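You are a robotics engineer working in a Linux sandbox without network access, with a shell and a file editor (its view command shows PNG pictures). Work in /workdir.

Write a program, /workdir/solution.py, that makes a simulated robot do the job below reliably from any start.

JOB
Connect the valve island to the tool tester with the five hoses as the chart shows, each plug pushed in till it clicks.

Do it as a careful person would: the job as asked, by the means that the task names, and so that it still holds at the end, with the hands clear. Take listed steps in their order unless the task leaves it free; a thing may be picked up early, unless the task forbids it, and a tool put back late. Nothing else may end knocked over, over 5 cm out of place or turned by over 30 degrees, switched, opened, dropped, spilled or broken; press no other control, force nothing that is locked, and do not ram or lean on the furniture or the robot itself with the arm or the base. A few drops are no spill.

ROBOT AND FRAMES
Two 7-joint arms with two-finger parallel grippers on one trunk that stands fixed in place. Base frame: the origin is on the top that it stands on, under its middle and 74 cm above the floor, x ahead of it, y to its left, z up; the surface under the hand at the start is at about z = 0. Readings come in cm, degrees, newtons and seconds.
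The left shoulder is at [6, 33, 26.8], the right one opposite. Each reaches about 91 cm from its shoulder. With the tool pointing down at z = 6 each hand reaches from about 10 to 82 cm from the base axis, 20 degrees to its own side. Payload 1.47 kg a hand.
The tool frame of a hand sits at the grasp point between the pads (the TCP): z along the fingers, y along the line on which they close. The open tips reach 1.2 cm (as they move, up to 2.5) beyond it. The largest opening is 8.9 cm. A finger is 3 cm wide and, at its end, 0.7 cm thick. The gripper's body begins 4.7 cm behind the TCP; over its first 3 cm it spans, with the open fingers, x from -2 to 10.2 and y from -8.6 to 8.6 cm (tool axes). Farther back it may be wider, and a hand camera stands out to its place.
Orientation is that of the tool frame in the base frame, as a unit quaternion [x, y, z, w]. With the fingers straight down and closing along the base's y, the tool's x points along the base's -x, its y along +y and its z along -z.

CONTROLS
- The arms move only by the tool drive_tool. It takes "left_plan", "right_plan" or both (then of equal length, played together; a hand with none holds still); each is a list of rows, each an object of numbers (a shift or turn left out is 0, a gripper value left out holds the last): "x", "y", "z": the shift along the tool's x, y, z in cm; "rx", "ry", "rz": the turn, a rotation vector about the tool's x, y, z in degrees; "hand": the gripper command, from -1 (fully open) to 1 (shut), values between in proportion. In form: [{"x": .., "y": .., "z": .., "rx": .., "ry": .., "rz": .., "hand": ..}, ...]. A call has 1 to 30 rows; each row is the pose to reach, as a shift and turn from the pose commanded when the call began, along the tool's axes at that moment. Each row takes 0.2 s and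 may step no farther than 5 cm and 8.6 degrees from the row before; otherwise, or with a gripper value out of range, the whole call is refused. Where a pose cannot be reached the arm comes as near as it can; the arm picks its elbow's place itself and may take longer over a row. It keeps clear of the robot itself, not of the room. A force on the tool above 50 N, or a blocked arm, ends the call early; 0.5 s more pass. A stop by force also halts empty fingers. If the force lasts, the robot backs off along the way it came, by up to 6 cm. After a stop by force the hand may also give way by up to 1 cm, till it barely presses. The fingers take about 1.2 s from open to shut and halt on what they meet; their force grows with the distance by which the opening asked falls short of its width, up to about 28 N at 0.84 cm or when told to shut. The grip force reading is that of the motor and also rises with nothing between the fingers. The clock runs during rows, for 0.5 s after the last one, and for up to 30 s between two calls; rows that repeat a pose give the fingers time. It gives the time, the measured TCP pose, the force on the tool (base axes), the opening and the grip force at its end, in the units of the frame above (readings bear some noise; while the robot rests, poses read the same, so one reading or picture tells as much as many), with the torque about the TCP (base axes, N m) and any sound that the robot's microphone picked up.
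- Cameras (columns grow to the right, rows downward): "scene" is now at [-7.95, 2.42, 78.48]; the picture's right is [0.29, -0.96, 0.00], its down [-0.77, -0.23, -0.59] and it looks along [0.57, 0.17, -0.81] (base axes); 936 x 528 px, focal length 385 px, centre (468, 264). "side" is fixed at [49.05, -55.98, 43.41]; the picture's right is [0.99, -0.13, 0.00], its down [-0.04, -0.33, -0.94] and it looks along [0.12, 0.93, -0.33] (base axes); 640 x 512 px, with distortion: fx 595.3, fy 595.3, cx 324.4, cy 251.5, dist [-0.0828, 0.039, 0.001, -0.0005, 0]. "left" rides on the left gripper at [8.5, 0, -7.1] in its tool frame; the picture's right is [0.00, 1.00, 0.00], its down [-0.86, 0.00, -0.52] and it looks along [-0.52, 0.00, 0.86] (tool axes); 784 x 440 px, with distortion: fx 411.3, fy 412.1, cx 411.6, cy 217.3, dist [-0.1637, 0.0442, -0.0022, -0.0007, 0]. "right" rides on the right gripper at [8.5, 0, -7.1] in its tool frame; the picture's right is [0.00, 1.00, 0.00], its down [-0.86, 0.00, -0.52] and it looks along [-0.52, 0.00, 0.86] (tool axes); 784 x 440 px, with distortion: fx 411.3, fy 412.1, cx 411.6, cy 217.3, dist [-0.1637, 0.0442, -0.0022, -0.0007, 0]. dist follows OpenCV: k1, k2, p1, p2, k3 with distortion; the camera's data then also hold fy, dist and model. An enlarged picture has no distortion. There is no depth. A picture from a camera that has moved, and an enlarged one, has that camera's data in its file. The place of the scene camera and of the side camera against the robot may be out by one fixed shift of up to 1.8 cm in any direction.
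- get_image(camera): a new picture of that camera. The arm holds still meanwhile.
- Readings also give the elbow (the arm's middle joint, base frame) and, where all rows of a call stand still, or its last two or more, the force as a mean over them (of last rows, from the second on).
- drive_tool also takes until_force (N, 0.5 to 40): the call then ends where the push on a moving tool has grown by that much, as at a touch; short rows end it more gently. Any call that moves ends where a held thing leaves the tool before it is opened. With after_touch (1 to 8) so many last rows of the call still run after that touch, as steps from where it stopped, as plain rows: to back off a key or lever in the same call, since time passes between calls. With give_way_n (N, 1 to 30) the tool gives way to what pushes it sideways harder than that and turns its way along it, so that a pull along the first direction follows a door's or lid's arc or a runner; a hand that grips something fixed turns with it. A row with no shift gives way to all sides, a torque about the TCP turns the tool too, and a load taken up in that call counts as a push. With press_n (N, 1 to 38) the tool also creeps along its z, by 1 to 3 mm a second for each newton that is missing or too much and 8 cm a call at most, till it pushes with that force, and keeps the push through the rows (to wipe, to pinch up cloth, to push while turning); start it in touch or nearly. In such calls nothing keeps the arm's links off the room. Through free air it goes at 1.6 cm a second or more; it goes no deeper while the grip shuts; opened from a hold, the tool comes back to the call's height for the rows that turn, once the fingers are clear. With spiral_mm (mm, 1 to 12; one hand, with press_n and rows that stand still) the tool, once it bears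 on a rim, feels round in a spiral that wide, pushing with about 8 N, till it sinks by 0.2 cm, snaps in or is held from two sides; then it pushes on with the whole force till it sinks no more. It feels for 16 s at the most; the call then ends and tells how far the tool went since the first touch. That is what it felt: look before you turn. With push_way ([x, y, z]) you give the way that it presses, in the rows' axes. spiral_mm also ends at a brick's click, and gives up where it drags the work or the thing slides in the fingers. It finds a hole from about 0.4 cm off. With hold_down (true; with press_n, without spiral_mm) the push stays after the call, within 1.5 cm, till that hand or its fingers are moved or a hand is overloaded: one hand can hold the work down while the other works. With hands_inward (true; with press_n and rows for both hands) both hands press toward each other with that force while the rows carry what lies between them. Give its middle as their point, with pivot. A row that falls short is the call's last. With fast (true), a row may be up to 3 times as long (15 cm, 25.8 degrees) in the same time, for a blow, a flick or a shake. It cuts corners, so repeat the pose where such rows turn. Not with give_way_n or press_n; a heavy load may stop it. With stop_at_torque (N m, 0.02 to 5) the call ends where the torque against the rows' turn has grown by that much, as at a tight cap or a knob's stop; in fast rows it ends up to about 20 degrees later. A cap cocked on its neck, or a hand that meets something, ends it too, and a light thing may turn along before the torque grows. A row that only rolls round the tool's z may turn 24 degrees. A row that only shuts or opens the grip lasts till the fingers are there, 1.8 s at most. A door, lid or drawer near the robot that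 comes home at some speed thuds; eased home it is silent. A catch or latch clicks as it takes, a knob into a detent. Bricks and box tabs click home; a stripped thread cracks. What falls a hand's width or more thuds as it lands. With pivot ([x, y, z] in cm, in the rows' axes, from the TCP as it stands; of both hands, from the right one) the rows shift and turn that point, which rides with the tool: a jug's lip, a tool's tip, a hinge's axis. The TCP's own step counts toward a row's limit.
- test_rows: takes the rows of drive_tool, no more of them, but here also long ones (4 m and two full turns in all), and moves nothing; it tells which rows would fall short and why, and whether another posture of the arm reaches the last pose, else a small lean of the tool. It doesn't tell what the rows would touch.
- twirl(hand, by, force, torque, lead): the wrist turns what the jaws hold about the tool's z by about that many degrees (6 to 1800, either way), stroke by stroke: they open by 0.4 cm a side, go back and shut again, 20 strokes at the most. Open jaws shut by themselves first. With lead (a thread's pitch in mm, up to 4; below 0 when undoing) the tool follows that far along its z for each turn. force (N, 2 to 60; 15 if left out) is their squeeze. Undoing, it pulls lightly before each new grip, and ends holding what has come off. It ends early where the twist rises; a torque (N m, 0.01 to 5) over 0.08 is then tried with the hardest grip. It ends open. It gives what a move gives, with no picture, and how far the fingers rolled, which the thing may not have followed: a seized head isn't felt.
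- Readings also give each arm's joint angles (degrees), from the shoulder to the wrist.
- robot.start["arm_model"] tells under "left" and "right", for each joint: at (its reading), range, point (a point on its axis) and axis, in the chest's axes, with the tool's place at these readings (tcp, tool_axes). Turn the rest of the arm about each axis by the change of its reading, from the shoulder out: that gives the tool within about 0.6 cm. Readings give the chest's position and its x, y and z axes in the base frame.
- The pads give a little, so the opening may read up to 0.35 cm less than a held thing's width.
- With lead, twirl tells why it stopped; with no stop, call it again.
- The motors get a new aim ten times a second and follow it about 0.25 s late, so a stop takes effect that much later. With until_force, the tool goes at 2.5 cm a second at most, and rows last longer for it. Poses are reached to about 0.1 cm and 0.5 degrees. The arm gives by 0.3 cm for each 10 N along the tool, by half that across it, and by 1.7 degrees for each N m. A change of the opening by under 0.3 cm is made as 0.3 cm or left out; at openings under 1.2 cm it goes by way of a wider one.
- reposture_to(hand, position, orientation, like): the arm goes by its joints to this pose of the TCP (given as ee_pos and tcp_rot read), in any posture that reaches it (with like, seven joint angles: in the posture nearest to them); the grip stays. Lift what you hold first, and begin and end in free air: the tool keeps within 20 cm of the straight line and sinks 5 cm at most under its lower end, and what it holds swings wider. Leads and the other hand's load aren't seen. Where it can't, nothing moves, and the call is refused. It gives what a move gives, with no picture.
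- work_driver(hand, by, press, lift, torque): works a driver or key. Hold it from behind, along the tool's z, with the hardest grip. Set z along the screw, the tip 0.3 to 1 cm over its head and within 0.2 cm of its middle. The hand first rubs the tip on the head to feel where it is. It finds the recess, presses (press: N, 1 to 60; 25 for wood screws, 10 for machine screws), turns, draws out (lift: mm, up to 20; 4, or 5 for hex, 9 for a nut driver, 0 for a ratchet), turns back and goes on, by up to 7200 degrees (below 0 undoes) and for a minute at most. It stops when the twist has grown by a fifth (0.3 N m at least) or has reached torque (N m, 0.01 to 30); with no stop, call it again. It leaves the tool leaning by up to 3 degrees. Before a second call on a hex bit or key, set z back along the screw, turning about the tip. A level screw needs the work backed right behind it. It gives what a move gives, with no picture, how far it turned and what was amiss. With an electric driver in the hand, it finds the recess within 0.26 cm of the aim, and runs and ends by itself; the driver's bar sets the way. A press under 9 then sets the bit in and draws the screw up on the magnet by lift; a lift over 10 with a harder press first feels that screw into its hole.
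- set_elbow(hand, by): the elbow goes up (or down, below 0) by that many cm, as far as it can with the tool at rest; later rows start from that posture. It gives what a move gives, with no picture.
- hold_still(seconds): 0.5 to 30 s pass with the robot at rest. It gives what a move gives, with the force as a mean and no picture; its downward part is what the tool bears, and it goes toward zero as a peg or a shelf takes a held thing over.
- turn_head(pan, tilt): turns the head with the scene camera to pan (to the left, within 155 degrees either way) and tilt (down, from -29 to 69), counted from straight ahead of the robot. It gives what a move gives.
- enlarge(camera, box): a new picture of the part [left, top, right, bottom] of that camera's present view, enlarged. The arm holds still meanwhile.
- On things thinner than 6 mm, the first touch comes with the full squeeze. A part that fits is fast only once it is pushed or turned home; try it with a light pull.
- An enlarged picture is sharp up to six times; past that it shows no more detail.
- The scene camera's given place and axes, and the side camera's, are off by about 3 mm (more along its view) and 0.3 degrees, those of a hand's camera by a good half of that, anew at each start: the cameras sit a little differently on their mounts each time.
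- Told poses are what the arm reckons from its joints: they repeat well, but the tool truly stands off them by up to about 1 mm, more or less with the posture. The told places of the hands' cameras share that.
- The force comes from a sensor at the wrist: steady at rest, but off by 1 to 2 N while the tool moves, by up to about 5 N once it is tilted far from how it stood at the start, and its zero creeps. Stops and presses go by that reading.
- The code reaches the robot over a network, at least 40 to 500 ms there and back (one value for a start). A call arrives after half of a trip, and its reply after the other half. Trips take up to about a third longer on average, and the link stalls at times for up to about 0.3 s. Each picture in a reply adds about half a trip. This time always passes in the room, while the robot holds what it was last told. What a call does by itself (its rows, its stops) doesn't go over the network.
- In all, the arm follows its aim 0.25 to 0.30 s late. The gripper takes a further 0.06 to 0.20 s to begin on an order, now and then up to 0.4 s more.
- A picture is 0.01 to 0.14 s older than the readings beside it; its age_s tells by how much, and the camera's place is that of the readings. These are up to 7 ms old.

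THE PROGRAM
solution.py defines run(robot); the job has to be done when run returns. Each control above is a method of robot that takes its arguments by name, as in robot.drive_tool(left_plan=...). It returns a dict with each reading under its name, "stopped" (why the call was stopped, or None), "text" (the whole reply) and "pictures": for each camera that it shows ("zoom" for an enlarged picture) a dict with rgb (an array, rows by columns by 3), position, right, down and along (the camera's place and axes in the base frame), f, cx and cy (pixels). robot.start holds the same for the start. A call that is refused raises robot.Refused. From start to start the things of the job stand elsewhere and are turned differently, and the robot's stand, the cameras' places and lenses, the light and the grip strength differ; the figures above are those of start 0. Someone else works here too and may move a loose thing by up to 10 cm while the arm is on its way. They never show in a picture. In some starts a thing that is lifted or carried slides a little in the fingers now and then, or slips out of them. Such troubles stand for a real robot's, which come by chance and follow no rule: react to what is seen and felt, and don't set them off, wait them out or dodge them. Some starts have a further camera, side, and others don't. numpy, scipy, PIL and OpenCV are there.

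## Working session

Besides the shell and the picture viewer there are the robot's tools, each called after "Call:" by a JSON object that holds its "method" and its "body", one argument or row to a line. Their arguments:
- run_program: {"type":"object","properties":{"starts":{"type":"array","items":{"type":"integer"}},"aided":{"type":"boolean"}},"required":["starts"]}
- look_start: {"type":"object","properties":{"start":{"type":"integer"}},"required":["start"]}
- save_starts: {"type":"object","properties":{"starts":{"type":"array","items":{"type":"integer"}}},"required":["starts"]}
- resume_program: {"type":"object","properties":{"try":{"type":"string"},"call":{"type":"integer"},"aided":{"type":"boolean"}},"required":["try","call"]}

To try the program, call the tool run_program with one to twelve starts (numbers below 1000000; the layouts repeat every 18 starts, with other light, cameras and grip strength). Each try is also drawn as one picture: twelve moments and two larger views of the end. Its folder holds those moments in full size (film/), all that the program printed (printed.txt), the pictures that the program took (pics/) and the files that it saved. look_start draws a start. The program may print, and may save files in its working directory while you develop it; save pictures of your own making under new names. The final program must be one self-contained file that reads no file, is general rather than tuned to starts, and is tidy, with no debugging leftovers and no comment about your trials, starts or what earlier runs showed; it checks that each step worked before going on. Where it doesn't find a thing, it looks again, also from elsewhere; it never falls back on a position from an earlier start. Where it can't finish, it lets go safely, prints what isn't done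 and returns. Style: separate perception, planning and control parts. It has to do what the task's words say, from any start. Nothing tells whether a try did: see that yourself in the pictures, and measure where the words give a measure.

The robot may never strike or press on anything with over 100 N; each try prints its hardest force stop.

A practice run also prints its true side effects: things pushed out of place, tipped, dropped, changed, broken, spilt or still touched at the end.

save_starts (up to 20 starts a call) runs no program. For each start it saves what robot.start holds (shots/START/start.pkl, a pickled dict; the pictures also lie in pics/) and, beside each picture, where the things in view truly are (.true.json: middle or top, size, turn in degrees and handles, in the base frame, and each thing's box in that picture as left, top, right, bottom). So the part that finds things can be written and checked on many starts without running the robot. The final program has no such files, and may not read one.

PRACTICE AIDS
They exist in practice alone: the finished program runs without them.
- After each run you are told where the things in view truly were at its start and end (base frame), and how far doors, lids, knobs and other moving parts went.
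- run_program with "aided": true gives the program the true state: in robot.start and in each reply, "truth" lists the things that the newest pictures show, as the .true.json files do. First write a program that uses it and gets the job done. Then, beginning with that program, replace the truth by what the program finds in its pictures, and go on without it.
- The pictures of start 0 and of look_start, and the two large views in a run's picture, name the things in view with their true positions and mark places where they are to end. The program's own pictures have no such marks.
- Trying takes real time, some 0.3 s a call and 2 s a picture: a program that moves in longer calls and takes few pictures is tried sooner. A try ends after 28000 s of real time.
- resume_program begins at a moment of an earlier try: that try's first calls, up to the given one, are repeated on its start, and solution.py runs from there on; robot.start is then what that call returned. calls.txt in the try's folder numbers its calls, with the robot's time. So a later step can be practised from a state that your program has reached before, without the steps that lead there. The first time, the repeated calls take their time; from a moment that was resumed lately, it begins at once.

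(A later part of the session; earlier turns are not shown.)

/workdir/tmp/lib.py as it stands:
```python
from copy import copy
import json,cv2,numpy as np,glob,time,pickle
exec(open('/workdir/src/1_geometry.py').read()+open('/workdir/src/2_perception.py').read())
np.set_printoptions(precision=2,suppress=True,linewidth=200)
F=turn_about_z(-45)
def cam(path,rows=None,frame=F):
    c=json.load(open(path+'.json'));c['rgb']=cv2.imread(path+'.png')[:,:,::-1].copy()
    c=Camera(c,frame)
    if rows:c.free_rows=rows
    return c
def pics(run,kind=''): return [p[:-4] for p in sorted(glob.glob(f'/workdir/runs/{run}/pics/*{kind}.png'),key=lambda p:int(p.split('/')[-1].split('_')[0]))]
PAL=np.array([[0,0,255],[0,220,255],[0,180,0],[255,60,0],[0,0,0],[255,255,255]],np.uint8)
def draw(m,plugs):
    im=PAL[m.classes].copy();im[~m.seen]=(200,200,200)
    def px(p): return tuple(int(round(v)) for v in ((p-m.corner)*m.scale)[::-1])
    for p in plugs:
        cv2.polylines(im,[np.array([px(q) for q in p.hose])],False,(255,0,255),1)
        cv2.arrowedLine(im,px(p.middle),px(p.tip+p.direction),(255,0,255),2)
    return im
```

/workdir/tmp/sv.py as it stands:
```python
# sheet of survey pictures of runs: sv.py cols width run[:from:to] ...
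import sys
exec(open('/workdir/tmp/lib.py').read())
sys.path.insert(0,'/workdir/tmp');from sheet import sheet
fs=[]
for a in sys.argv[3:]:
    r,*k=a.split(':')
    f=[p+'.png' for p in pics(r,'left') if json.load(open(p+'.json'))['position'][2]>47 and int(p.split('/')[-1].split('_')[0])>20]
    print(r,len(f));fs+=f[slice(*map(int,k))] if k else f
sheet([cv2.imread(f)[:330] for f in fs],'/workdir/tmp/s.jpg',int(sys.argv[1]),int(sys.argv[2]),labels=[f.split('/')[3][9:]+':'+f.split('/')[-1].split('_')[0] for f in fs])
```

```bash
cd /workdir && cat src/5_job.py
```

```text
# ----------------------------------------------------------------------------------------------
# The job
# ----------------------------------------------------------------------------------------------

SEARCH_HEADING = -45.0      # the frame's turn till the ports are found: the search runs across the left front
SEARCH_STATIONS = ((29, 52), (30, 68), (29, 60), (29, 42), (35, 50), (24, 52), (26, 74), (35, 66))
CHART_VIEWS = ((14, -10, 36, 70, -10), (16, -20, 38, 70, -25), (15, -2, 32, 76, -2), (12, -6, 42, 62, -8))
TOWARD_ROBOT = (2, -16, -4)
BESIDE_BOXES = (-6, -7, -1)
SURVEY_SHIFTS = ((0, 0, 0), (-2, 7, -3), BESIDE_BOXES, (-1, 14, 2), TOWARD_ROBOT)
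PARKED = np.array([-110.0, -15.0, 0.0, 95.0, 0.0, 100.0])    # the idle arm, drawn in and turned aside
TRAVEL_HEIGHT = 14.0
CARRY_HEIGHT = 10.0
PROBES = ((0, 0), (0, -1), (0, 1), (1, 0), (-1, 0), (0, -2), (0, 2), (1, 1), (-1, -1), (-1, 1), (1, -1))
PROBE_STEP = 0.28
FIRST_AIM = np.array([-0.2, 0.0, -0.12])    # a little low: a pushed plug rides up
HELD_TIP = np.array([-3.5, 0.0, 2.6])       # where a well-held plug's tip is in the tool frame
NIPPLE_BULGE = 0.26         # how far the nipple's outline shows beyond its tip
SEATED_GAP = 0.25
INSPECTION_VIEWS = (((10, 0, 22), 36), ((6, -5, 24), 26))
MOST_PULLS = 4
MOST_STEPS = 90
MOST_SETBACKS_IN_A_ROW = 12


class Job:
    def __init__(self, robot):
        self.robot = robot
        frame = turn_about_z(SEARCH_HEADING)
        self.arm, self.idle_arm = Arm(robot, "left", frame), Arm(robot, "right", frame)
        self.made_room = False
        self.bench = None
        self.wiring = {}
        self.connected = set()      # the ports that have their plug
        self.seated = set()         # those whose plug is known to be home
        self.lanes = {}
        self.pulls = Counter()      # how often each hose has been drawn aside
        self.aim_errors = {}        # how far each port's hole has been felt to be off its seen place
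        self.setbacks = 0
        self.failed_spots = []
        self.freeing_moves = 0

    # Getting to know the bench.

    def make_room(self):
        """Swing the right arm aside and bring the left one over the bench."""
        model = self.idle_arm.model
        for shoulder in np.linspace(self.idle_arm.reading("joint angles")[0], PARKED[0], 4):
            joints = np.r_[shoulder, PARKED[1:], model.home[6]]
            self.idle_arm.reposture(model.chain(joints)[2], joints)
        self.arm.rise(46.0)
        self.arm.travel(Pose(np.array([20.0, 50.0, 44.0]), tool_axes(0.0)))
        self.made_room = True

    def search_ports(self):
        """Look along the bench till both rows of ports are found; the same pictures set the camera true."""
        arm, rows, cameras = self.arm, [], []
        arm.frame, arm.mount_error = turn_about_z(SEARCH_HEADING), np.zeros(3)
        arm.grip(FULL_OPENING)
        for x, y in SEARCH_STATIONS:
            poses = Pose.viewing((x - 7, y, 24), 42), Pose.viewing((x, y, 19), 62)
            if not arm.reaches(*poses):
                continue
            for pose in poses:
                arm.travel(pose)
                cameras.append(arm.look())
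            row = find_port_row(cameras[-2:], rows)
            if row is not None:
                rows.append(row)
            if len(rows) == 2:
                arm.mount_error = mount_error(cameras, arm.pose)
                return sorted(rows, key=lambda row: row[0, 1])
        raise Setback("the ports weren't found")

    def measure_ports(self, row):
        """Take a close look at a row of ports: their places and their labels."""
        middle = row.mean(axis=0)
        corners = [row[0] + (0, -2.6, -2), row[-1] + (0, 2.6, -2), row[0] + (0, -2.6, 4), row[-1] + (0, 2.6, 4)]
        for heading in (0.0, -12.0, -24.0, -36.0):
            # Both views have the same axes, so an error in the camera's mount shifts all ports alike.
            poses = [Pose.viewing(middle + turn_about_z(heading) @ offset, 59, heading)
                     for offset in ((12.5, 0, 16.0), (16.0, 0, 11.0))]
            if not self.arm.reaches(*(pose.shifted([1.0, 1.0, 0]) for pose in poses)):
                continue
            cameras = []
            for pose in poses:
                self.arm.travel(pose)
                cameras.append(self.arm.zoom(corners))
            places = refine_port_row(cameras, row)
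            if places is not None:
                pitch = places[1, 1] - places[0, 1]
                return places, [port_label(cameras[1], place, pitch) for place in places]
        raise Setback("a row of ports couldn't be measured")

    def square_up(self, rows):
        """Turn the bench frame square to the rows of ports; tells their places in the turned frame."""
        turn = squaring_turn(rows)
        self.arm.frame = self.arm.frame @ turn
        return [row @ turn for row in rows]

    def read_wiring(self):
        middle = np.array([self.bench.face, (self.bench.first + self.bench.last) / 2, 0.0])
        lines = {}
        views = [Pose.viewing(middle + offset, tilt, heading) for *offset, tilt, heading in CHART_VIEWS]
        for pose in filter(self.arm.reaches, views):
            self.arm.travel(pose)
            seen = read_chart(self.arm.look(past_fingers=True), middle + (-20, -3, 18))
            lines.update({colour: labels for colour, labels in seen.items() if is_legible(labels, self.bench.ports)})
            wiring = match_chart(lines, self.bench.ports) if len(lines) == HOSE_COUNT else None
            if wiring:
                return wiring
        raise Setback("the chart couldn't be read")

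    def learn_bench(self):
        near_row, far_row = self.square_up(self.search_ports())
        far_row, far_labels = self.measure_ports(far_row)
        near_row, near_labels = self.measure_ports(near_row)
        near_row, far_row = self.square_up([near_row, far_row])
        rows = [list(map(Port, near_row, near_labels)), list(map(Port, far_row, far_labels))]
        self.bench = Bench(rows, self.idle_arm.model.points[0] @ self.arm.frame)
        self.aim_errors = dict.fromkeys(self.bench.ports, FIRST_AIM)
        self.wiring = self.read_wiring()

    # Looking at the hoses.

    def survey(self, shift):
        """Look down on the table, from that far off the usual place: its map, and the loose plugs by colour."""
        arm, bench = self.arm, self.bench
        arm.rise(TRAVEL_HEIGHT, opening=2.4 if abs(arm.width - 2.4) > 0.8 else None)
        place = np.array([bench.face + 23, bench.first + (3 if self.connected else 12), 50.0]) + shift
        arm.travel(Pose.viewing(place, 21))
        camera = arm.look()
        if np.isinf(bench.front):
            bench.front, bench.end = table_edges(camera, bench)
        table = TableMap(camera, bench, (bench.face - 6, place[1] - 46), (42, 96), 10)
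        plugs = {}
        for colour, ports in self.wiring.items():
            seated = [table.seated_plug(colour, port) for port in ports if port in self.connected]
            if len(seated) < 2:
                plugs[colour] = table.plugs(colour, seated)
        return table, plugs

    def inspect(self, ports):
        """Look down on some ports of a row: how far their plugs stand off their seats, for those that show."""
        colours = {port: colour for colour, pair in self.wiring.items() for port in pair}
        middle, gaps = np.mean([port.place for port in ports], axis=0), {}
        self.arm.rise(TRAVEL_HEIGHT + 4, opening=2.4)
        for offset, tilt in INSPECTION_VIEWS:
            self.arm.travel(Pose.viewing(middle + offset, tilt))
            camera = self.arm.zoom([ports[0].place + (-1, -6, 0), ports[-1].place + (8, 6, 0)])
            for port in ports:
                gap = plug_gap(camera, port, colours[port], white_of(camera.rgb))
                if gap is not None:
                    gaps[port] = min(gap, gaps.get(port, gap))
            if all(gaps.get(port, np.inf) < SEATED_GAP for port in ports):
                break
        # What the plugs of a row have in common is the error in the row's place.
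        common = np.clip(np.median(list(gaps.values())), -0.1, 0.25) if len(gaps) > 2 else 0.05
        return {port: gap - common for port, gap in gaps.items()}

    def look_again(self, grasp):
        """From close above a grasp, that grasp as the thing now lies."""
        self.arm.travel(grasp.pose.backed(HOVER))
        table = TableMap(self.arm.look(), self.bench, grasp.spot - 9, (18, 18), 22)
        for new in grasps_near(table, grasp):
            if grasp_fits(self.bench, table, new, caution=0.0):
                return new
        raise Setback(f"the {COLOURS[grasp.plug.colour]} hose doesn't lie as it did")

    # Handling the hoses.

    def first_fitting(self, table, grasps):
        """The first grasp that has room, is within reach and hasn't failed twice."""
        for grasp in grasps:
            failures = sum(np.linalg.norm(grasp.spot - spot) < 1.2 for spot in self.failed_spots)
            poses = grasp.pose, grasp.pose.backed(HOVER), grasp.goal.pose, grasp.goal.pose.backed(HOVER)
            if failures < 2 and grasp_fits(self.bench, table, grasp) and self.arm.reaches(*poses):
                return grasp
        return None

    def take(self, grasp):
        """Take hold of a plug or a hose; tells the grasp as it was made and the table's height."""
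        self.failed_spots.append(grasp.spot)
        grasp = self.look_again(grasp)
        self.arm.follow(grasp.entry.pose.backed(7.5), opening=grasp.opening)
        table_height = touch_down(self.arm, grasp.entry.pose) - grasp.pose.position[2]
        close_on(self.arm, grasp)
        return grasp, table_height

    def shift(self, grasp):
        """Take a hose or a plug and lay it down a little way off."""
        grasp, _ = self.take(grasp)
        goal = grasp.goal.pose
        self.arm.follow(grasp.pose.backed(5.5))
        move = self.arm.glide if goal.position[1] < CRAMPED_Y else self.arm.follow
        move(goal.shifted(5 * UP))
        check_hold(self.arm, grasp)
        lay_down(self.arm, goal.position[2] + 0.5, grasp.opening)

    def draw_aside(self, grasp):
        """Take a hose and draw or lift it into its lane."""
        grasp, _ = self.take(grasp)
        self.pulls[grasp.plug.colour] += 1
        path = hoisting_path(self.bench, grasp, self.connected) if grasp.hoisted else drawing_path(self.bench, grasp)
        self.arm.follow(grasp.pose.backed(5.0))
        self.arm.glide(*path)
        check_hold(self.arm, grasp)
        lay_down(self.arm, grasp.pose.position[2] + 0.5, grasp.opening)

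    def stage_one(self, table, waiting):
        """Bring one of the hoses that are in the way into its lane, or first off the boxes; tells if it could."""
        bench, lanes = self.bench, self.lanes
        order = sorted(waiting, key=lambda colour: staging_cost(colour, lanes[colour], waiting, bench))
        ways = [staging_grasps(bench, table, waiting[colour], lanes[colour], self.connected) for colour in order]
        ways += [wall_grasps(bench, waiting[colour], lanes[colour]) for colour in order]
        grasp = self.first_fitting(table, chain(*ways))
        if grasp is None:
            return False
        if any(grasp.shift) and grasp.plug.is_far_end:
            self.shift(grasp)
        else:
            self.draw_aside(grasp)
        return True

    def rescue(self, table, plugs):
        """Lift a loose hose that hangs over the table's edge back into its lane; tells if there was one to take."""
        ways = [hoisting_grasps(self.bench, found[0], self.lanes[colour], self.connected)
                for colour, found in plugs.items() if not self.is_begun(colour) and hangs_over_edge(self.bench, found)]
        grasp = self.first_fitting(table, chain(*ways))
        if grasp is not None:
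            self.draw_aside(grasp)
        return grasp is not None

    # Plugging in.

    def see_slide(self, tip):
        """How far the held plug's tip shows off its reckoned place in the tool frame."""
        camera = self.arm.zoom(self.arm.pose.apply([tip + (-2.2, -1, 0), tip + (2.6, 1, 0)]))
        seen = held_tip(camera, self.arm.pose, tip[2])
        return 0.0 if seen is None else seen + NIPPLE_BULGE - tip[0]

    def connect(self, table, grasp, port):
        """Take a plug and push it into a port till it clicks; failing that, bring it over a clear spot."""
        arm = self.arm
        grasp, table_height = self.take(grasp)
        tip = (np.r_[grasp.plug.tip, table_height + BODY_WIDTH / 2] - arm.pose.position) @ arm.pose.axes * (1, 0, 1)
        lifted = arm.pose.shifted(UP * (CARRY_HEIGHT - arm.pose.position[2]))
        goal = Pose.placing(tip, port.place + (1.0, 0, 0), inserting_axes(port))
        path = [lifted] + carry_path(self.bench, lifted, goal)
        arm.follow(lifted)
        for pose in path[1:]:
            check_hold(arm, grasp)
            arm.travel(pose)
        if not self.insert(grasp, port, tip):
            arm.follow(path[-1])
            arm.travel(path[-2])
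            held = Plug(grasp.plug.colour, path[-2].position[:2], -direction_of(heading_of(path[-2].axes[:, 0])))
            shift = clear_spot_shift(self.bench, table, held, 0.0)
            if shift is not None:
                arm.follow(path[-2].shifted([*shift, 0.0]))
            raise Setback("a plug didn't go in")
        arm.grip(2.3)
        self.connected.add(port)
        self.pulls.clear()
        self.freeing_moves = 0
        if port not in self.seated:
            self.settle([port])

    def insert(self, grasp, port, tip):
        """Feel for the hole with the held plug, and push it home. Tells whether it is in the hole."""
        arm, axes = self.arm, inserting_axes(port)
        for probe in PROBES:
            check_hold(arm, grasp)
            slide = self.see_slide(tip)
            if abs(slide) > (0.6 if self.setbacks < 2 else 1.3):
                break
            now = slid_tip(tip, slide)
            aim = port.place + self.aim_errors[port] + PROBE_STEP * np.r_[0, probe]
            standoff = 0.7 + 0.6 * abs(slide)
            arm.follow(Pose.placing(now, aim + (standoff + 0.6, 0, 0), axes), step=2.0)
            arm.follow(Pose.placing(now, aim + (standoff, 0, 0), axes))
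            seated, sunk = push_home(arm, now, aim)
            if seated:
                self.seated.add(port)
                if abs(slide) < 0.3:
                    error = arm.pose.apply(now) + (NIPPLE_LENGTH, 0, 0) - port.place
                    for other in self.bench.row_of(port):
                        self.aim_errors[other] = 0.4 * self.aim_errors[other] + 0.6 * error
            if seated or sunk > 0.3:
                return True
            arm.nudge([max(aim[0] + standoff + 0.6 - arm.pose.apply(now)[0], 0.1), 0, 0])
        return False

    def reseat(self, port, gap):
        """Take a plug that sits only part way in its port, and push it home."""
        arm, hole = self.arm, port.place + self.aim_errors[port]
        pose = Pose.placing(HELD_TIP + (-0.2, 0, 0), hole + (gap - NIPPLE_LENGTH, 0, 0), inserting_axes(port))
        arm.travel(pose.backed(HOVER))
        arm.follow(pose.backed(3.0), opening=2.4)
        if arm.nudge(3.0 * pose.axes[:, 2], step=0.4, until_force=5.0):
            raise Setback("the fingers came down on something")
        arm.grip(0.0)
        if arm.width > 1.2 and push_home(arm, HELD_TIP, hole, entered=True)[0]:
            self.seated.add(port)
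        arm.grip(2.3)

    def settle(self, ports):
        """See which ports of a row have their plugs home, and push on those that are only part way in."""
        gaps = self.inspect(ports) if ports else {}
        self.connected -= set(ports) - set(gaps)
        self.seated = (self.seated - set(ports)) | {port for port, gap in gaps.items() if gap < SEATED_GAP}
        for port, gap in gaps.items():
            if port not in self.seated:
                self.reseat(port, gap)

    # The order of work.

    def is_begun(self, colour):
        return any(port in self.connected for port in self.wiring[colour])

    def finish_hose(self, table, colour, plugs, loose):
        """Go on with a hose that has one end plugged in: plug in its other end, or first lay that in the clear."""
        anchor, port = sorted(self.wiring[colour], key=lambda port: port not in self.connected)
        if not plugs and self.setbacks == 0:
            raise Setback(f"the {COLOURS[colour]} hose's free end is out of sight")
        grasp = self.first_fitting(table, plug_grasps(plugs[0]) if plugs else [])
        if grasp is not None:
            return self.connect(table, grasp, port)
        seated = table.seated_plug(colour, anchor)
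        table.trace(seated)
        ways = [tail_grasps(self.bench, table, seated, plugs, anchor),
                clearing_grasps(self.bench, plugs[0], loose) if plugs else []]
        grasp = self.first_fitting(table, chain(*(ways[::-1] if self.freeing_moves % 3 == 2 else ways)))
        if grasp is None:
            raise Setback(f"the {COLOURS[colour]} hose's free end can't be reached")
        self.freeing_moves += 1
        self.shift(grasp)

    def begin_hose(self, table, waiting):
        """Plug the next hose's far end into its farther port, or first give the fingers room at that plug."""
        ends = [plug for plug in map(far_end, waiting.values()) if plug is not None]
        ends.sort(key=lambda plug: urgency(self.bench, plug), reverse=True)
        ways = [chain(plug_grasps(plug), freeing_grasps(self.bench, table, plug, 1.0 + self.freeing_moves % 4))
                for plug in ends]
        if ends and (self.setbacks > 3 or self.freeing_moves > 4):
            # That order keeps failing: any plug will do.
            turn = self.freeing_moves // 5 % len(ends)
            ways = [*map(plug_grasps, ends), *ways[turn:], *ways[:turn]]
        if self.setbacks <= MOST_SETBACKS_IN_A_ROW / 2:
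            ways = [(grasp for grasp in way if not is_among_loops(self.bench, self.connected, grasp)) for way in ways]
        grasp = self.first_fitting(table, chain(*ways, *(parting_grasps(self.bench, plug) for plug in ends)))
        if grasp is None:
            self.pulls.clear()
            raise Setback("no loose plug can be taken")
        self.pulls[grasp.plug.colour] = MOST_PULLS      # it is not to be drawn aside again
        if not any(grasp.shift):
            return self.connect(table, grasp, self.wiring[grasp.plug.colour][0])
        self.freeing_moves += 1
        self.shift(grasp)

    def handle_next(self):
        """Look at the table and do the next thing with a hose."""
        bench = self.bench
        table, plugs = self.survey(SURVEY_SHIFTS[self.setbacks % len(SURVEY_SHIFTS)])
        if len(plugs) == 1 or not self.lanes:
            self.lanes.update(plan_lanes(bench, plugs))
        begun = [colour for colour in plugs if self.is_begun(colour)]
        missing = [colour for colour, found in plugs.items() if not found and colour not in begun]
        if self.rescue(table, plugs) or (missing and self.rescue(*self.survey(TOWARD_ROBOT))):
            return
        waiting = {colour: found for colour, found in plugs.items() if colour not in begun
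                   and not (is_innermost(bench, self.lanes[colour]) and is_tucked_away(bench, found))}
        in_the_way = {colour: found for colour, found in waiting.items()
                      if self.pulls[colour] < MOST_PULLS and is_in_the_way(bench, found)}
        if self.setbacks <= MOST_SETBACKS_IN_A_ROW / 2 and self.stage_one(table, in_the_way):
            return
        if begun:
            self.finish_hose(table, begun[0], plugs[begun[0]], list(chain(*waiting.values())))
        else:
            self.begin_hose(table, waiting)

    def advance(self):
        """Do the next step of the job; tells whether all is done and checked."""
        if not self.made_room:
            self.make_room()
        elif not self.wiring:
            self.learn_bench()
        elif len(self.connected) < len(self.bench.ports) and not self.arm.heard_pop:
            self.handle_next()
        else:
            self.arm.heard_pop = False
            for row in self.bench.rows:
                self.settle([port for port in row if port in self.connected])
            if self.connected - self.seated:
                raise Setback("a plug won't go home")
            return len(self.seated) == len(self.bench.ports) and not self.arm.heard_pop
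        return False

    def let_go(self):
        """Lay down whatever the fingers hold, and lift the hand clear."""
        with suppress(Setback, self.robot.Refused):
            if self.arm.holds_something and self.arm.pose.position[0] > self.bench.face + 5:
                lay_down(self.arm, FINGER_END + 1.5, 2.4)
            else:
                self.arm.grip(2.4)
            self.arm.rise(TRAVEL_HEIGHT + 6)

    def work(self):
        """Do the job; tells what kept it from being finished, or None."""
        trouble = "it took too many steps"
        for _ in range(MOST_STEPS):
            try:
                if self.advance():
                    trouble = None
                    break
                self.setbacks, self.failed_spots = 0, []
            except (Setback, self.robot.Refused) as setback:
                self.let_go()
                self.setbacks += 1
                if self.setbacks == MOST_SETBACKS_IN_A_ROW:
                    trouble = str(setback)
                    break
        self.let_go()
        return trouble


def run(robot):
    job = Job(robot)
    trouble = job.work()
    if trouble is None:
        print("All five hoses are connected as the chart shows.")
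    else:
        left = [COLOURS[colour] for colour, ports in job.wiring.items() if set(ports) - job.seated]
        print(f"Not done ({trouble}). Hoses not connected at both ends: {', '.join(left) or 'all'}.")
```

```bash
cd /workdir && python3 tmp/sv.py 4 480 053_start574111:8:32
```

```text
053_start574111 52
```

```bash
cd /workdir && cat src/3_planning.py
```

```text
# ----------------------------------------------------------------------------------------------
# Planning: the arm's posture
# ----------------------------------------------------------------------------------------------

ELBOW_OUT = np.array([80.0, 40.0, -80.0, 110.0, 30.0, 80.0, 0.0])
LEAST_ELBOW_BEND = 45.0
POLE_FOOT = np.array([-3.0, 0.0, 0.0])


def plan_posture(model, pose, head):
    """Joint angles for a pose in the base frame, or None.

    The elbow swings away from the chart, as far as the pole of the robot's head leaves room; for that it must be bent.
    """
    pole, joints = np.linspace(POLE_FOOT, head, 30), ELBOW_OUT
    for swivel in range(64, -25, -8):
        joints = model.solve(pose, swivel, joints)
        if joints is None or joints[3] < LEAST_ELBOW_BEND:
            return None
        shoulder, elbow, wrist = model.chain(joints)[0][[1, 3, 5]]
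        links = np.vstack([np.linspace(shoulder, elbow, 10), np.linspace(elbow, wrist, 10)])
        if joints[0] < 0:
            # The same posture, with the shoulder tipped back instead of turned round.
            joints = wrapped(joints * (1, -1, 1, 1, 1, 1, 1) + (180, 0, 180, 0, 0, 0, 0))
        within = np.all((joints > model.limits[:, 0] + 8) & (joints < model.limits[:, 1] - 10)) and joints[2] < 20
        if within and np.linalg.norm(links[:, None] - pole, axis=-1).min() > 16.0:
            return joints
    return None


# ----------------------------------------------------------------------------------------------
# Planning: grasps
# ----------------------------------------------------------------------------------------------

PLUG_LEAN = 8.0             # keeps the hand's body off the box while a plug goes in
PLUG_OPENINGS = (2.5, 2.05)
HOSE_OPENING = 1.7
NIPPLE_OPENING = 1.3
GRIP_BEHIND_TIP = 3.5
FINGERTIPS = np.array([0.0, 0.0, FINGER_END])


@dataclass
class Grasp:
    plug: Plug
    spot: np.ndarray            # where the fingers shut
    direction: np.ndarray       # of the hose there, toward the plug's tip
    reach: float                # how far the spot is behind the plug's tip
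    opening: float
    heading: float
    lean: float = 0.0
    roll: float = 0.0
    lead_in: float = 0.0        # how far ahead of the spot the fingers come down, to slide in from there
    shift: tuple = (0.0, 0.0)   # where it takes the thing, if that is only to be laid down again
    turn: float = 0.0
    lane: float = 0.0           # the x of the lane that the hose is to wait in
    hoisted: bool = False       # whether the whole hose is lifted off the table on its way there

    @property
    def on_plug(self):
        return self.reach < 5.0

    @property
    def width(self):
        return NIPPLE_WIDTH if self.reach < 0 else BODY_WIDTH if self.on_plug else HOSE_WIDTH

    @property
    def pose(self):
        """The tool's pose astride the thing, with the fingers' lowest edge on the table."""
        axes = tool_axes(self.heading, self.lean, self.roll)
        height = np.abs(axes[2, :2]) @ (FINGER_HALF_WIDTH, self.opening / 2 + FINGER_THICKNESS)
        pose = Pose.placing(FINGERTIPS, [*self.spot, self.width / 2], axes)
        return pose.backed((self.width / 2 - height) / axes[2, 2])

    @property
    def entry(self):
        return replace(self, spot=self.spot + self.lead_in * self.direction)

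    @property
    def goal(self):
        return replace(self, spot=self.spot + self.shift, heading=self.heading + self.turn, roll=0.0)


def hand_points(opening):
    """Points on the hand's outline, in its tool frame."""
    gap = opening / 2
    sections = [(2.5, 1.6, gap + 0.7), (1.2, 1.6, gap + 1.5), (-0.7, 1.6, gap + 1.6), (-2.5, 1.6, gap + 2.0),
                (-3.5, 1.2, gap + 3.4), (-4.6, 1.2, gap + 5.3), (-5.6, 1.2, gap + 5.2), (-5.0, 2.8, 5.2),
                (-8.0, 3.1, 5.3), (-12.0, 3.5, 5.2), (-8.3, 5.8, 1.9)]
    points = [(a * x, b * y, z) for z, x, y in sections for a in (-1, 0, 1) for b in (-1, 0, 1)]
    return np.array(points + [(x, y, -6.5) for x in (7.0, 9.0, 10.6) for y in (-2.2, 2.2)])


def crowding(table, grasp, margin):
    """The share of the fingers' room that is taken up; the fingers thicken upward, so plugs need more."""
    def strips(inner, outer, length):
        across = np.linspace(inner, outer, 8)
        return placed(patch_points((-length, length, 18), np.r_[-across, across]), grasp.spot, grasp.direction)

    gap, back = grasp.opening / 2, grasp.opening / 2 + FINGER_THICKNESS
    length = FINGER_HALF_WIDTH + 0.2 + (0.0 if grasp.on_plug else margin)
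    taken = [table.read(table.things, strips(max(gap - 0.1, grasp.width / 2 + 0.35), back + 0.35, length)),
             table.read(table.bulky, strips(back, back + 0.7 + 0.04 * abs(grasp.roll), length))]
    if not grasp.on_plug:
        # The nipple of a plug nearby may lie hidden under the hose.
        taken.append(table.others(grasp.plug.colour, strips(0.0, gap, length + NIPPLE_LENGTH)))
    return max((part > 0.5).mean() for part in taken)


def grasp_fits(bench, table, grasp, caution=1.0):
    """Whether the fingers have room there, and the hand stays over the table and off the boxes."""
    outline = hand_points(grasp.opening)
    return (all(bench.inside_table(stop.spot) > 0.3 and bench.clearance(stop.pose.apply(outline)) > 0.2 + 0.2 * caution
                for stop in (grasp.entry, grasp.goal))
            and crowding(table, grasp.entry, 0.5 * caution) < 0.03 - 0.015 * caution)


def plug_grasps(plug):
    """Grasps from which a plug can be pushed into a port."""
    return [Grasp(plug, plug.tip - GRIP_BEHIND_TIP * plug.direction, plug.direction, GRIP_BEHIND_TIP, opening,
                  heading_of(-plug.direction), PLUG_LEAN) for opening in PLUG_OPENINGS]


def inserting_axes(port):
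    """The tool's axes at a port. Far along the bench the wrist rolls back, to keep the upper arm off the chart."""
    return tool_axes(0.0, PLUG_LEAN, np.interp(port.place[1], (72.0, 80.0), (0.0, 17.0)))


def nipple_grasps(plug):
    """Grasps on a plug's nipple; sliding in from beyond its tip, the fingers push a close neighbour back."""
    reach = NIPPLE_LENGTH - FINGER_HALF_WIDTH - 0.1
    return [Grasp(plug, plug.tip - reach * plug.direction, plug.direction, reach, NIPPLE_OPENING,
                  heading_of(-plug.direction), lead_in=lead_in) for lead_in in (2.0, 3.2)]


def hose_grasps(plug, best_reach, farthest):
    """Grasps along a plug's hose, the more handy ones first."""
    grasps = []
    for index in range(4, len(plug.hose) - 4, 2):
        reach = np.linalg.norm(plug.tip - plug.hose[0]) + index * TableMap.TRACE_STEP
        direction = plug.hose[index - 4] - plug.hose[index + 4]
        direction /= np.linalg.norm(direction)
        spot = plug.hose[index - 2:index + 3].mean(axis=0)
        grasps += [Grasp(plug, spot, direction, reach, HOSE_OPENING, heading)
                   for heading in (heading_of(direction), heading_of(-direction))
                   if reach <= farthest and abs(heading) < 135]
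    return sorted(grasps, key=lambda grasp: abs(grasp.reach - best_reach) + abs(grasp.heading - 90) / 40)


def grasps_near(table, grasp):
    """Grasps that are nearly the same as one that was planned from an older look."""
    def moved(spot, direction, **changes):
        turn = wrapped(heading_of(direction) - heading_of(grasp.direction))
        return replace(grasp, spot=spot, direction=direction, heading=grasp.heading + turn, **changes)

    colour, found = grasp.plug.colour, []
    if grasp.on_plug:
        found = [moved(plug.tip - grasp.reach * plug.direction, plug.direction, plug=plug, opening=opening)
                 for plug in table.plugs(colour) for opening in (grasp.opening, min(PLUG_OPENINGS))]
    for offset in () if grasp.on_plug else (0.0, 1.2, -1.2, 2.4, -2.4):
        hose = table.hose_at(colour, grasp.spot - offset * grasp.direction)
        if hose is not None and grasp.reach + offset > 6.5:
            found.append(moved(hose[0], hose[1] * np.sign(hose[1] @ grasp.direction), reach=grasp.reach + offset))
    return [new for new in found
            if np.linalg.norm(new.spot - grasp.spot) < 3.0 and abs(new.heading - grasp.heading) < 25]


def wall_grasps(bench, plugs, lane):
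    """Grasps on a hose that lies along the boxes, with the wrist rolled away from them."""
    ranked = []
    for plug in plugs:
        on_plug = [Grasp(plug, plug.middle, plug.direction, NIPPLE_LENGTH + BODY_LENGTH / 2, 2.3, heading)
                   for heading in (heading_of(plug.direction), heading_of(-plug.direction))]
        for grasp in on_plug + hose_grasps(plug, 0.0, 26.0):
            shift = (bench.face + 13 - grasp.spot[0], -3.0)
            for roll in (0, 8, 16, 22, 28) if grasp.on_plug else (0, 6, 11):
                # Far along the bench the stretched arm comes near the chart.
                cost = roll / grasp.width + 0.1 * grasp.spot[1] + (50 if grasp.spot[1] > bench.last - 4 else 0)
                ranked.append((cost, replace(grasp, roll=roll * np.sign(grasp.heading), shift=shift, lane=lane)))
    return [grasp for _, grasp in sorted(ranked, key=lambda entry: entry[0]) if grasp.spot[0] < bench.face + 9]


# ----------------------------------------------------------------------------------------------
# Planning: where the hoses wait
# ----------------------------------------------------------------------------------------------

WHOLE_LENGTH = HOSE_LENGTH + BODY_LENGTH + NIPPLE_LENGTH
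DRAG_HEIGHT = 5.0
LANDING_DRAG = 12.0
LONGEST_STUB = 15.0         # so much of a hose may stick out of the fingers without hanging down


def nearest_y(x):
    """How near the hand may come along the bench before the robot's own body cramps the arm."""
    return np.interp(x, (11.0, 14.0, 17.4, 20.0), (24.0, 19.0, 6.0, 3.0))


def is_innermost(bench, lane):
    """Whether a lane runs along the foot of the boxes; its hose waits there till the others are done."""
    return lane < bench.face + 5


def lane_end(bench, lane):
    """The x at which the hand ends a pull: the lanes draw together, away from the robot's pole."""
    return lane + (0.5 if is_innermost(bench, lane) else 0.21 * (lane_range(bench)[1] - lane))


def outline(plugs):
    """Points along all that is in view of some plugs and their hoses."""
    return np.vstack([np.empty((0, 2))] + [np.vstack([plug.tip, plug.middle, plug.hose]) for plug in plugs])


def lane_range(bench):
    """The least and the greatest x for a hose that waits beside the boxes."""
    return bench.face + 3.5, min(bench.front - 7.5, bench.face + 24)


def lies_on_top(table, plugs):
    """Whether a hose lies on or against others, but under none; dragged, its far plug would catch on them."""
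    beside = outline(plugs)[:, None] + [(offset, 0.0) for offset in (-1.0, -0.6, 0.6, 1.0)]
    return (bool(plugs) and (table.others(plugs[0].colour, beside) > 0.5).sum() > 5
            and all(plug.covered < 0.3 for plug in plugs))


def plan_lanes(bench, plugs):
    """The x of a lane for each colour, in the order in which the hoses lie beside the boxes."""
    def place(colour):
        points = outline(plugs[colour])
        if not len(points):
            return np.mean(lane_range(bench))
        return points[points[:, 1] < max(bench.first + 2, points[:, 1].min() + 5), 0].mean()

    lanes = np.linspace(*lane_range(bench), len(plugs)) if len(plugs) > 1 else [bench.face + 9]
    return dict(zip(sorted(plugs, key=place), lanes))


def far_end(plugs):
    """Of a loose hose's plugs, the one that lies farther from the robot and points away from it, or None."""
    return max((plug for plug in plugs if plug.is_far_end), key=lambda plug: plug.middle[1], default=None)


def is_in_the_way(bench, plugs):
    """Whether a loose hose lies where the finished loops are to lie, or may do so unseen."""
    unseen = HOSE_LENGTH - 3 if far_end(plugs) is None else 0.0
    return any(plug.middle[1] + unseen > bench.first - 0.6 for plug in plugs)


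def is_tucked_away(bench, plugs):
    """Whether a hose lies at the foot of the boxes, where the loops arch over it, with its near end well out."""
    x, y = outline(plugs).T
    return len(y) > 0 and y.min() < bench.first - 18 and np.all(x[y > bench.first - 12] < bench.face + 8.5)


def hangs_over_edge(bench, plugs):
    """Whether a loose hose has only one end on the table."""
    return len(plugs) == 1 and plugs[0].hose[-1, 0] > bench.front - 1.0


def loops_begin(bench, ports, x):
    """The y from which the hoses that bow away from these ports take up the table at that x."""
    return min((port.place[1] for port in ports), default=np.inf) + max(x - bench.face - 7, 0.0) ** 2 / 8


def is_among_loops(bench, ports, grasp):
    """Whether a grasp would reach in under the hoses of these ports, and lift them."""
    x, y = grasp.entry.spot + 2.0 * grasp.direction
    lifts_freely = not any(grasp.shift) and grasp.plug.covered < 0.3
    return not lifts_freely and y > loops_begin(bench, ports, x)


def staging_cost(colour, lane, waiting, bench):
    """How much drawing this hose into its lane would stir the other waiting hoses."""
    others = outline(plug for other, plugs in waiting.items() if other != colour for plug in plugs)
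    in_lane = (np.abs(others[:, 0] - lane) < 2.0) & (others[:, 1] < bench.first + 2)
    return 4 * max(plug.covered for plug in waiting[colour]) + min(0.1 * in_lane.sum(), 2.0)


def trailing_length(grasp):
    return grasp.reach if grasp.plug.is_far_end and not grasp.hoisted else WHOLE_LENGTH - grasp.reach


def pull_end(bench, grasp):
    """Where the fingers end a pull that leaves the hose's far tip just beside the boxes, as far as they can."""
    x, far_tip = lane_end(bench, grasp.lane), bench.first - 1.0
    if x > bench.post[0] - 8:
        far_tip = max(far_tip, bench.post[1] + 7.5 + WHOLE_LENGTH)
    return np.array([x, max(min(far_tip - trailing_length(grasp), grasp.spot[1]), nearest_y(x))])


def gains_ground(bench, grasp):
    """Whether a grasp would bring its hose nearer the robot, or lift it over into another line."""
    dx, dy = pull_end(bench, grasp) - grasp.spot
    return dy < -2.0 or (grasp.hoisted and abs(dx) > 2.5)


def handy_reach(bench, lane):
    """How far behind its near tip a hose is best held on its way into a lane."""
    reach = WHOLE_LENGTH + nearest_y(lane_end(bench, lane)) + 2.0 - bench.first
    return 12.0 if reach > 24 else max(reach, 11.0)


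def drawing_grasps(bench, plug, lane):
    """Grasps from which a hose is dragged along the table."""
    reach = handy_reach(bench, lane)
    if plug.is_far_end:
        grasps = hose_grasps(plug, np.clip(plug.middle[1] - 18, 26.0, WHOLE_LENGTH - reach), 42.0)[:30]
    else:
        grasps = hose_grasps(plug, reach, 28.0)
    return [replace(grasp, lane=lane) for grasp in grasps]


def hoisting_grasps(bench, plug, lane, ports):
    """Grasps from which a hose is lifted off the table; it comes down clear of the loops at these ports."""
    lane = max(lane, bench.face + 13) if ports else lane
    return [replace(grasp, lane=lane, hoisted=True)
            for grasp in hose_grasps(plug, handy_reach(bench, lane), LONGEST_STUB)]


def staging_grasps(bench, table, plugs, lane, ports):
    """Grasps near a hose's near end, from which it is drawn along, or else lifted off other hoses."""
    near = min(plugs, key=lambda plug: plug.middle[1])
    drawing = drawing_grasps(bench, near, lane)
    lifting = [] if near.is_far_end else hoisting_grasps(bench, near, lane, ports)
    grasps = lifting + drawing if lies_on_top(table, plugs) else drawing + lifting
    return [grasp for grasp in grasps if gains_ground(bench, grasp)]


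def lane_pose(bench, grasp, y, height=DRAG_HEIGHT):
    """The pose that holds a hose in line with its lane, at that y."""
    trail, (end_x, end_y) = trailing_length(grasp), pull_end(bench, grasp)
    side = np.sign(-direction_of(grasp.heading) @ grasp.direction if grasp.hoisted else grasp.heading)
    axes = tool_axes(90.0 * side + heading_of((trail, end_x - grasp.lane)))
    return Pose.placing(FINGERTIPS, (np.interp(y, (end_y, end_y + trail), (end_x, grasp.lane)), y, height), axes)


def drawing_path(bench, grasp):
    """The fingers' way that drags a hose into its lane."""
    end_y = pull_end(bench, grasp)[1]
    y = max(grasp.spot[1] - max(5.0, 0.6 * abs(grasp.lane - grasp.spot[0])), end_y)
    path = [lane_pose(bench, grasp, stop) for stop in (y, np.clip(bench.first - 12, end_y, y), end_y)]
    if y > bench.first - 6:
        path[0].position[0] = max(path[0].position[0], bench.face + 7.5)
    return path


def hoisting_path(bench, grasp, ports):
    """The fingers' way that lifts a hose till it hangs free, and lays it into its lane from its far tip on.

    That tip would skid aside if it were pushed, so it is dragged, as far as the loops at these ports leave room.
    """
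    trail, (end_x, end_y) = trailing_length(grasp), pull_end(bench, grasp)
    landing = max(end_y, nearest_y(end_x - 3.7))
    room = min(loops_begin(bench, ports, grasp.lane) - 3, bench.first + 18) - (landing + trail)
    drag, path = np.clip(room, 0.0, LANDING_DRAG), []
    for angle in (80.0, 55.0, 30.0):
        back, height = (trail - 2.0) * direction_of(angle)
        path.append(lane_pose(bench, grasp, landing + trail - back + drag * angle / 80.0, height))
    half_turned = tool_axes((grasp.heading + heading_of(path[0].axes[:, 0])) / 2)
    return [Pose(np.r_[grasp.spot, path[0].position[2]], half_turned), *path,
            lane_pose(bench, grasp, landing), lane_pose(bench, grasp, end_y)]


def urgency(bench, plug):
    """A far end that is in the way goes first, then those on top; the outer ones leave room for their tails."""
    return plug.is_far_end, is_in_the_way(bench, [plug]), plug.covered < 0.3, plug.middle[0]


def carry_path(bench, start, goal):
    """The way from a lifted plug to above a port; a trailing hose is kept off the table's edge."""
    above = Pose(np.array([goal.position[0] + 3, goal.position[1], start.position[2]]), goal.axes)
    heading, path = heading_of(start.axes[:, 0]), []
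    if abs(heading + 90) < 45:
        first, last = start.position[1] + 12, above.position[1] - 7
        for y in np.linspace(first, last, max(int((last - first) / 20) + 2, 0)):
            x = np.clip(start.position[0] - 4, bench.face + 8.5, bench.front - 16)
            path.append(Pose(np.array([x, y, start.position[2]]), tool_axes(-85.0, PLUG_LEAN)))
    return path + [above]


# ----------------------------------------------------------------------------------------------
# Planning: making room at a plug
# ----------------------------------------------------------------------------------------------

TAIL_BENDS = (92.0, 99.0, 86.0, 106.0, 113.0, 120.0)


def has_room(bench, table, plug):
    """Whether a plug, if it lay there, would be well on the table and have plenty of room for the fingers."""
    grasp = replace(plug_grasps(plug)[0], opening=5.0)
    room = placed(patch_points((-4, 4, 17), np.linspace(-3.2, 3.2, 15)), plug.middle, plug.direction)
    return (bench.inside_table(plug.middle) > 4.5 and table.sees(room).all()
            and table.others(plug.colour, room).max() < 0.5
            and bench.clearance(grasp.pose.apply(hand_points(grasp.opening))) > 0.5)


def clear_spot_shift(bench, table, plug, least, farthest_back=0.0):
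    """The handiest shift, of that length at least, that brings a plug to where it has room, or None."""
    shifts = np.array([(dx, dy) for dx in np.arange(-14, 14.1) for dy in np.arange(-farthest_back, 14.1)])
    for shift in sorted(shifts, key=lambda shift: np.hypot(1.5 * shift[0], shift[1]) - min(shift[1], 0)):
        if np.linalg.norm(shift) > least and has_room(bench, table, replace(plug, middle=plug.middle + shift)):
            return shift
    return None


def can_bulge(bench, plug):
    """Whether a plug's hose may be pushed back along itself: it bulges then, which it mustn't near the edge."""
    return bench.inside_table(plug.hose).min() > 9


def freeing_grasps(bench, table, plug, least):
    """Grasps at or near a loose hose's plug that bring it to a clear spot."""
    for grasps, farthest_back in ((nipple_grasps(plug), 0.0),
                                  (hose_grasps(plug, 8.0, 22.0), 8.0 * can_bulge(bench, plug))):
        shift = clear_spot_shift(bench, table, plug, least, farthest_back)
        for grasp in () if shift is None else grasps:
            if shift[0] <= 0 or bench.inside_table(grasp.spot + shift) > 5.0:
                yield replace(grasp, shift=shift)


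def parting_grasps(bench, plug):
    """Grasps anywhere on a loose hose that draw it back from the loops, and outward off its neighbour."""
    back = np.clip(plug.tip[1] - (bench.first - 13), 0.0, 6.0) * can_bulge(bench, plug)
    for grasp in hose_grasps(plug, 16.0, 38.0):
        x = min(grasp.spot[0] + 5.0, lane_range(bench)[1] - 2.0)
        shift = np.array([x, max(grasp.spot[1] - back, nearest_y(x))]) - grasp.spot
        if shift[1] <= 0 and np.linalg.norm(shift) > 3.0:
            yield replace(grasp, shift=shift)


def tail_course(port, bend, reach):
    """Place and direction of a hose, so far from its free tip, that curves from a port toward the robot."""
    lengths = np.arange(0.0, WHOLE_LENGTH - NIPPLE_LENGTH - reach, 0.1)
    part = np.clip((lengths - 3.2) / (HOSE_LENGTH - 3.8), 0, 1)
    directions = direction_of(-bend * part * (2 - part)).T
    return port.place[:2] + 0.097 * directions.sum(axis=0), directions[-1]


def tail_grasps(bench, table, seated, free_ends, port):
    """Grasps that lay a hose which is plugged in at one end along the table, with its free plug in the clear."""
    spots = [(bend, Plug(seated.colour, *tail_course(port, bend, NIPPLE_LENGTH + BODY_LENGTH / 2)))
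             for bend in TAIL_BENDS]
    bends = [bend for bend, spot in spots if has_room(bench, table, spot)
             and all(np.linalg.norm(spot.middle - plug.middle) > 1.5 for plug in free_ends)]
    if free_ends:
        grasps = [(grasp, grasp.reach, grasp.direction)
                  for grasp in hose_grasps(free_ends[0], 9.0, 30.0) + nipple_grasps(free_ends[0])]
    else:
        bends = bends or TAIL_BENDS
        grasps = [(grasp, WHOLE_LENGTH - grasp.reach, -grasp.direction) for grasp in hose_grasps(seated, 42.0, 42.0)
                  if grasp.reach > 18 and bench.inside_table(grasp.spot) > 2.0 and abs(grasp.heading) < 100]
    for grasp, reach, outward in grasps if bends else ():
        place, direction = tail_course(port, bends[0], reach)
        turn = wrapped(heading_of(direction) - heading_of(outward))
        if abs(grasp.heading + turn) < 135:
            yield replace(grasp, shift=place - grasp.spot, turn=turn)


def clearing_grasps(bench, plug, loose):
    """Grasps that move the loose hoses which crowd a plug toward the boxes."""
    for other in loose:
        distances = np.linalg.norm(outline([other]) - plug.middle, axis=1)
        if other.colour != plug.colour and distances.min() < 4.5:
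            for grasp in hose_grasps(other, max(distances.argmin() * TableMap.TRACE_STEP + 4, 8.0), 30.0):
                goal = max(min(grasp.spot[0], plug.middle[0]) - 6.0, bench.face + 4.0)
                if grasp.spot[0] - goal > 2.0:
                    yield replace(grasp, shift=(goal - grasp.spot[0], 0.0))
```

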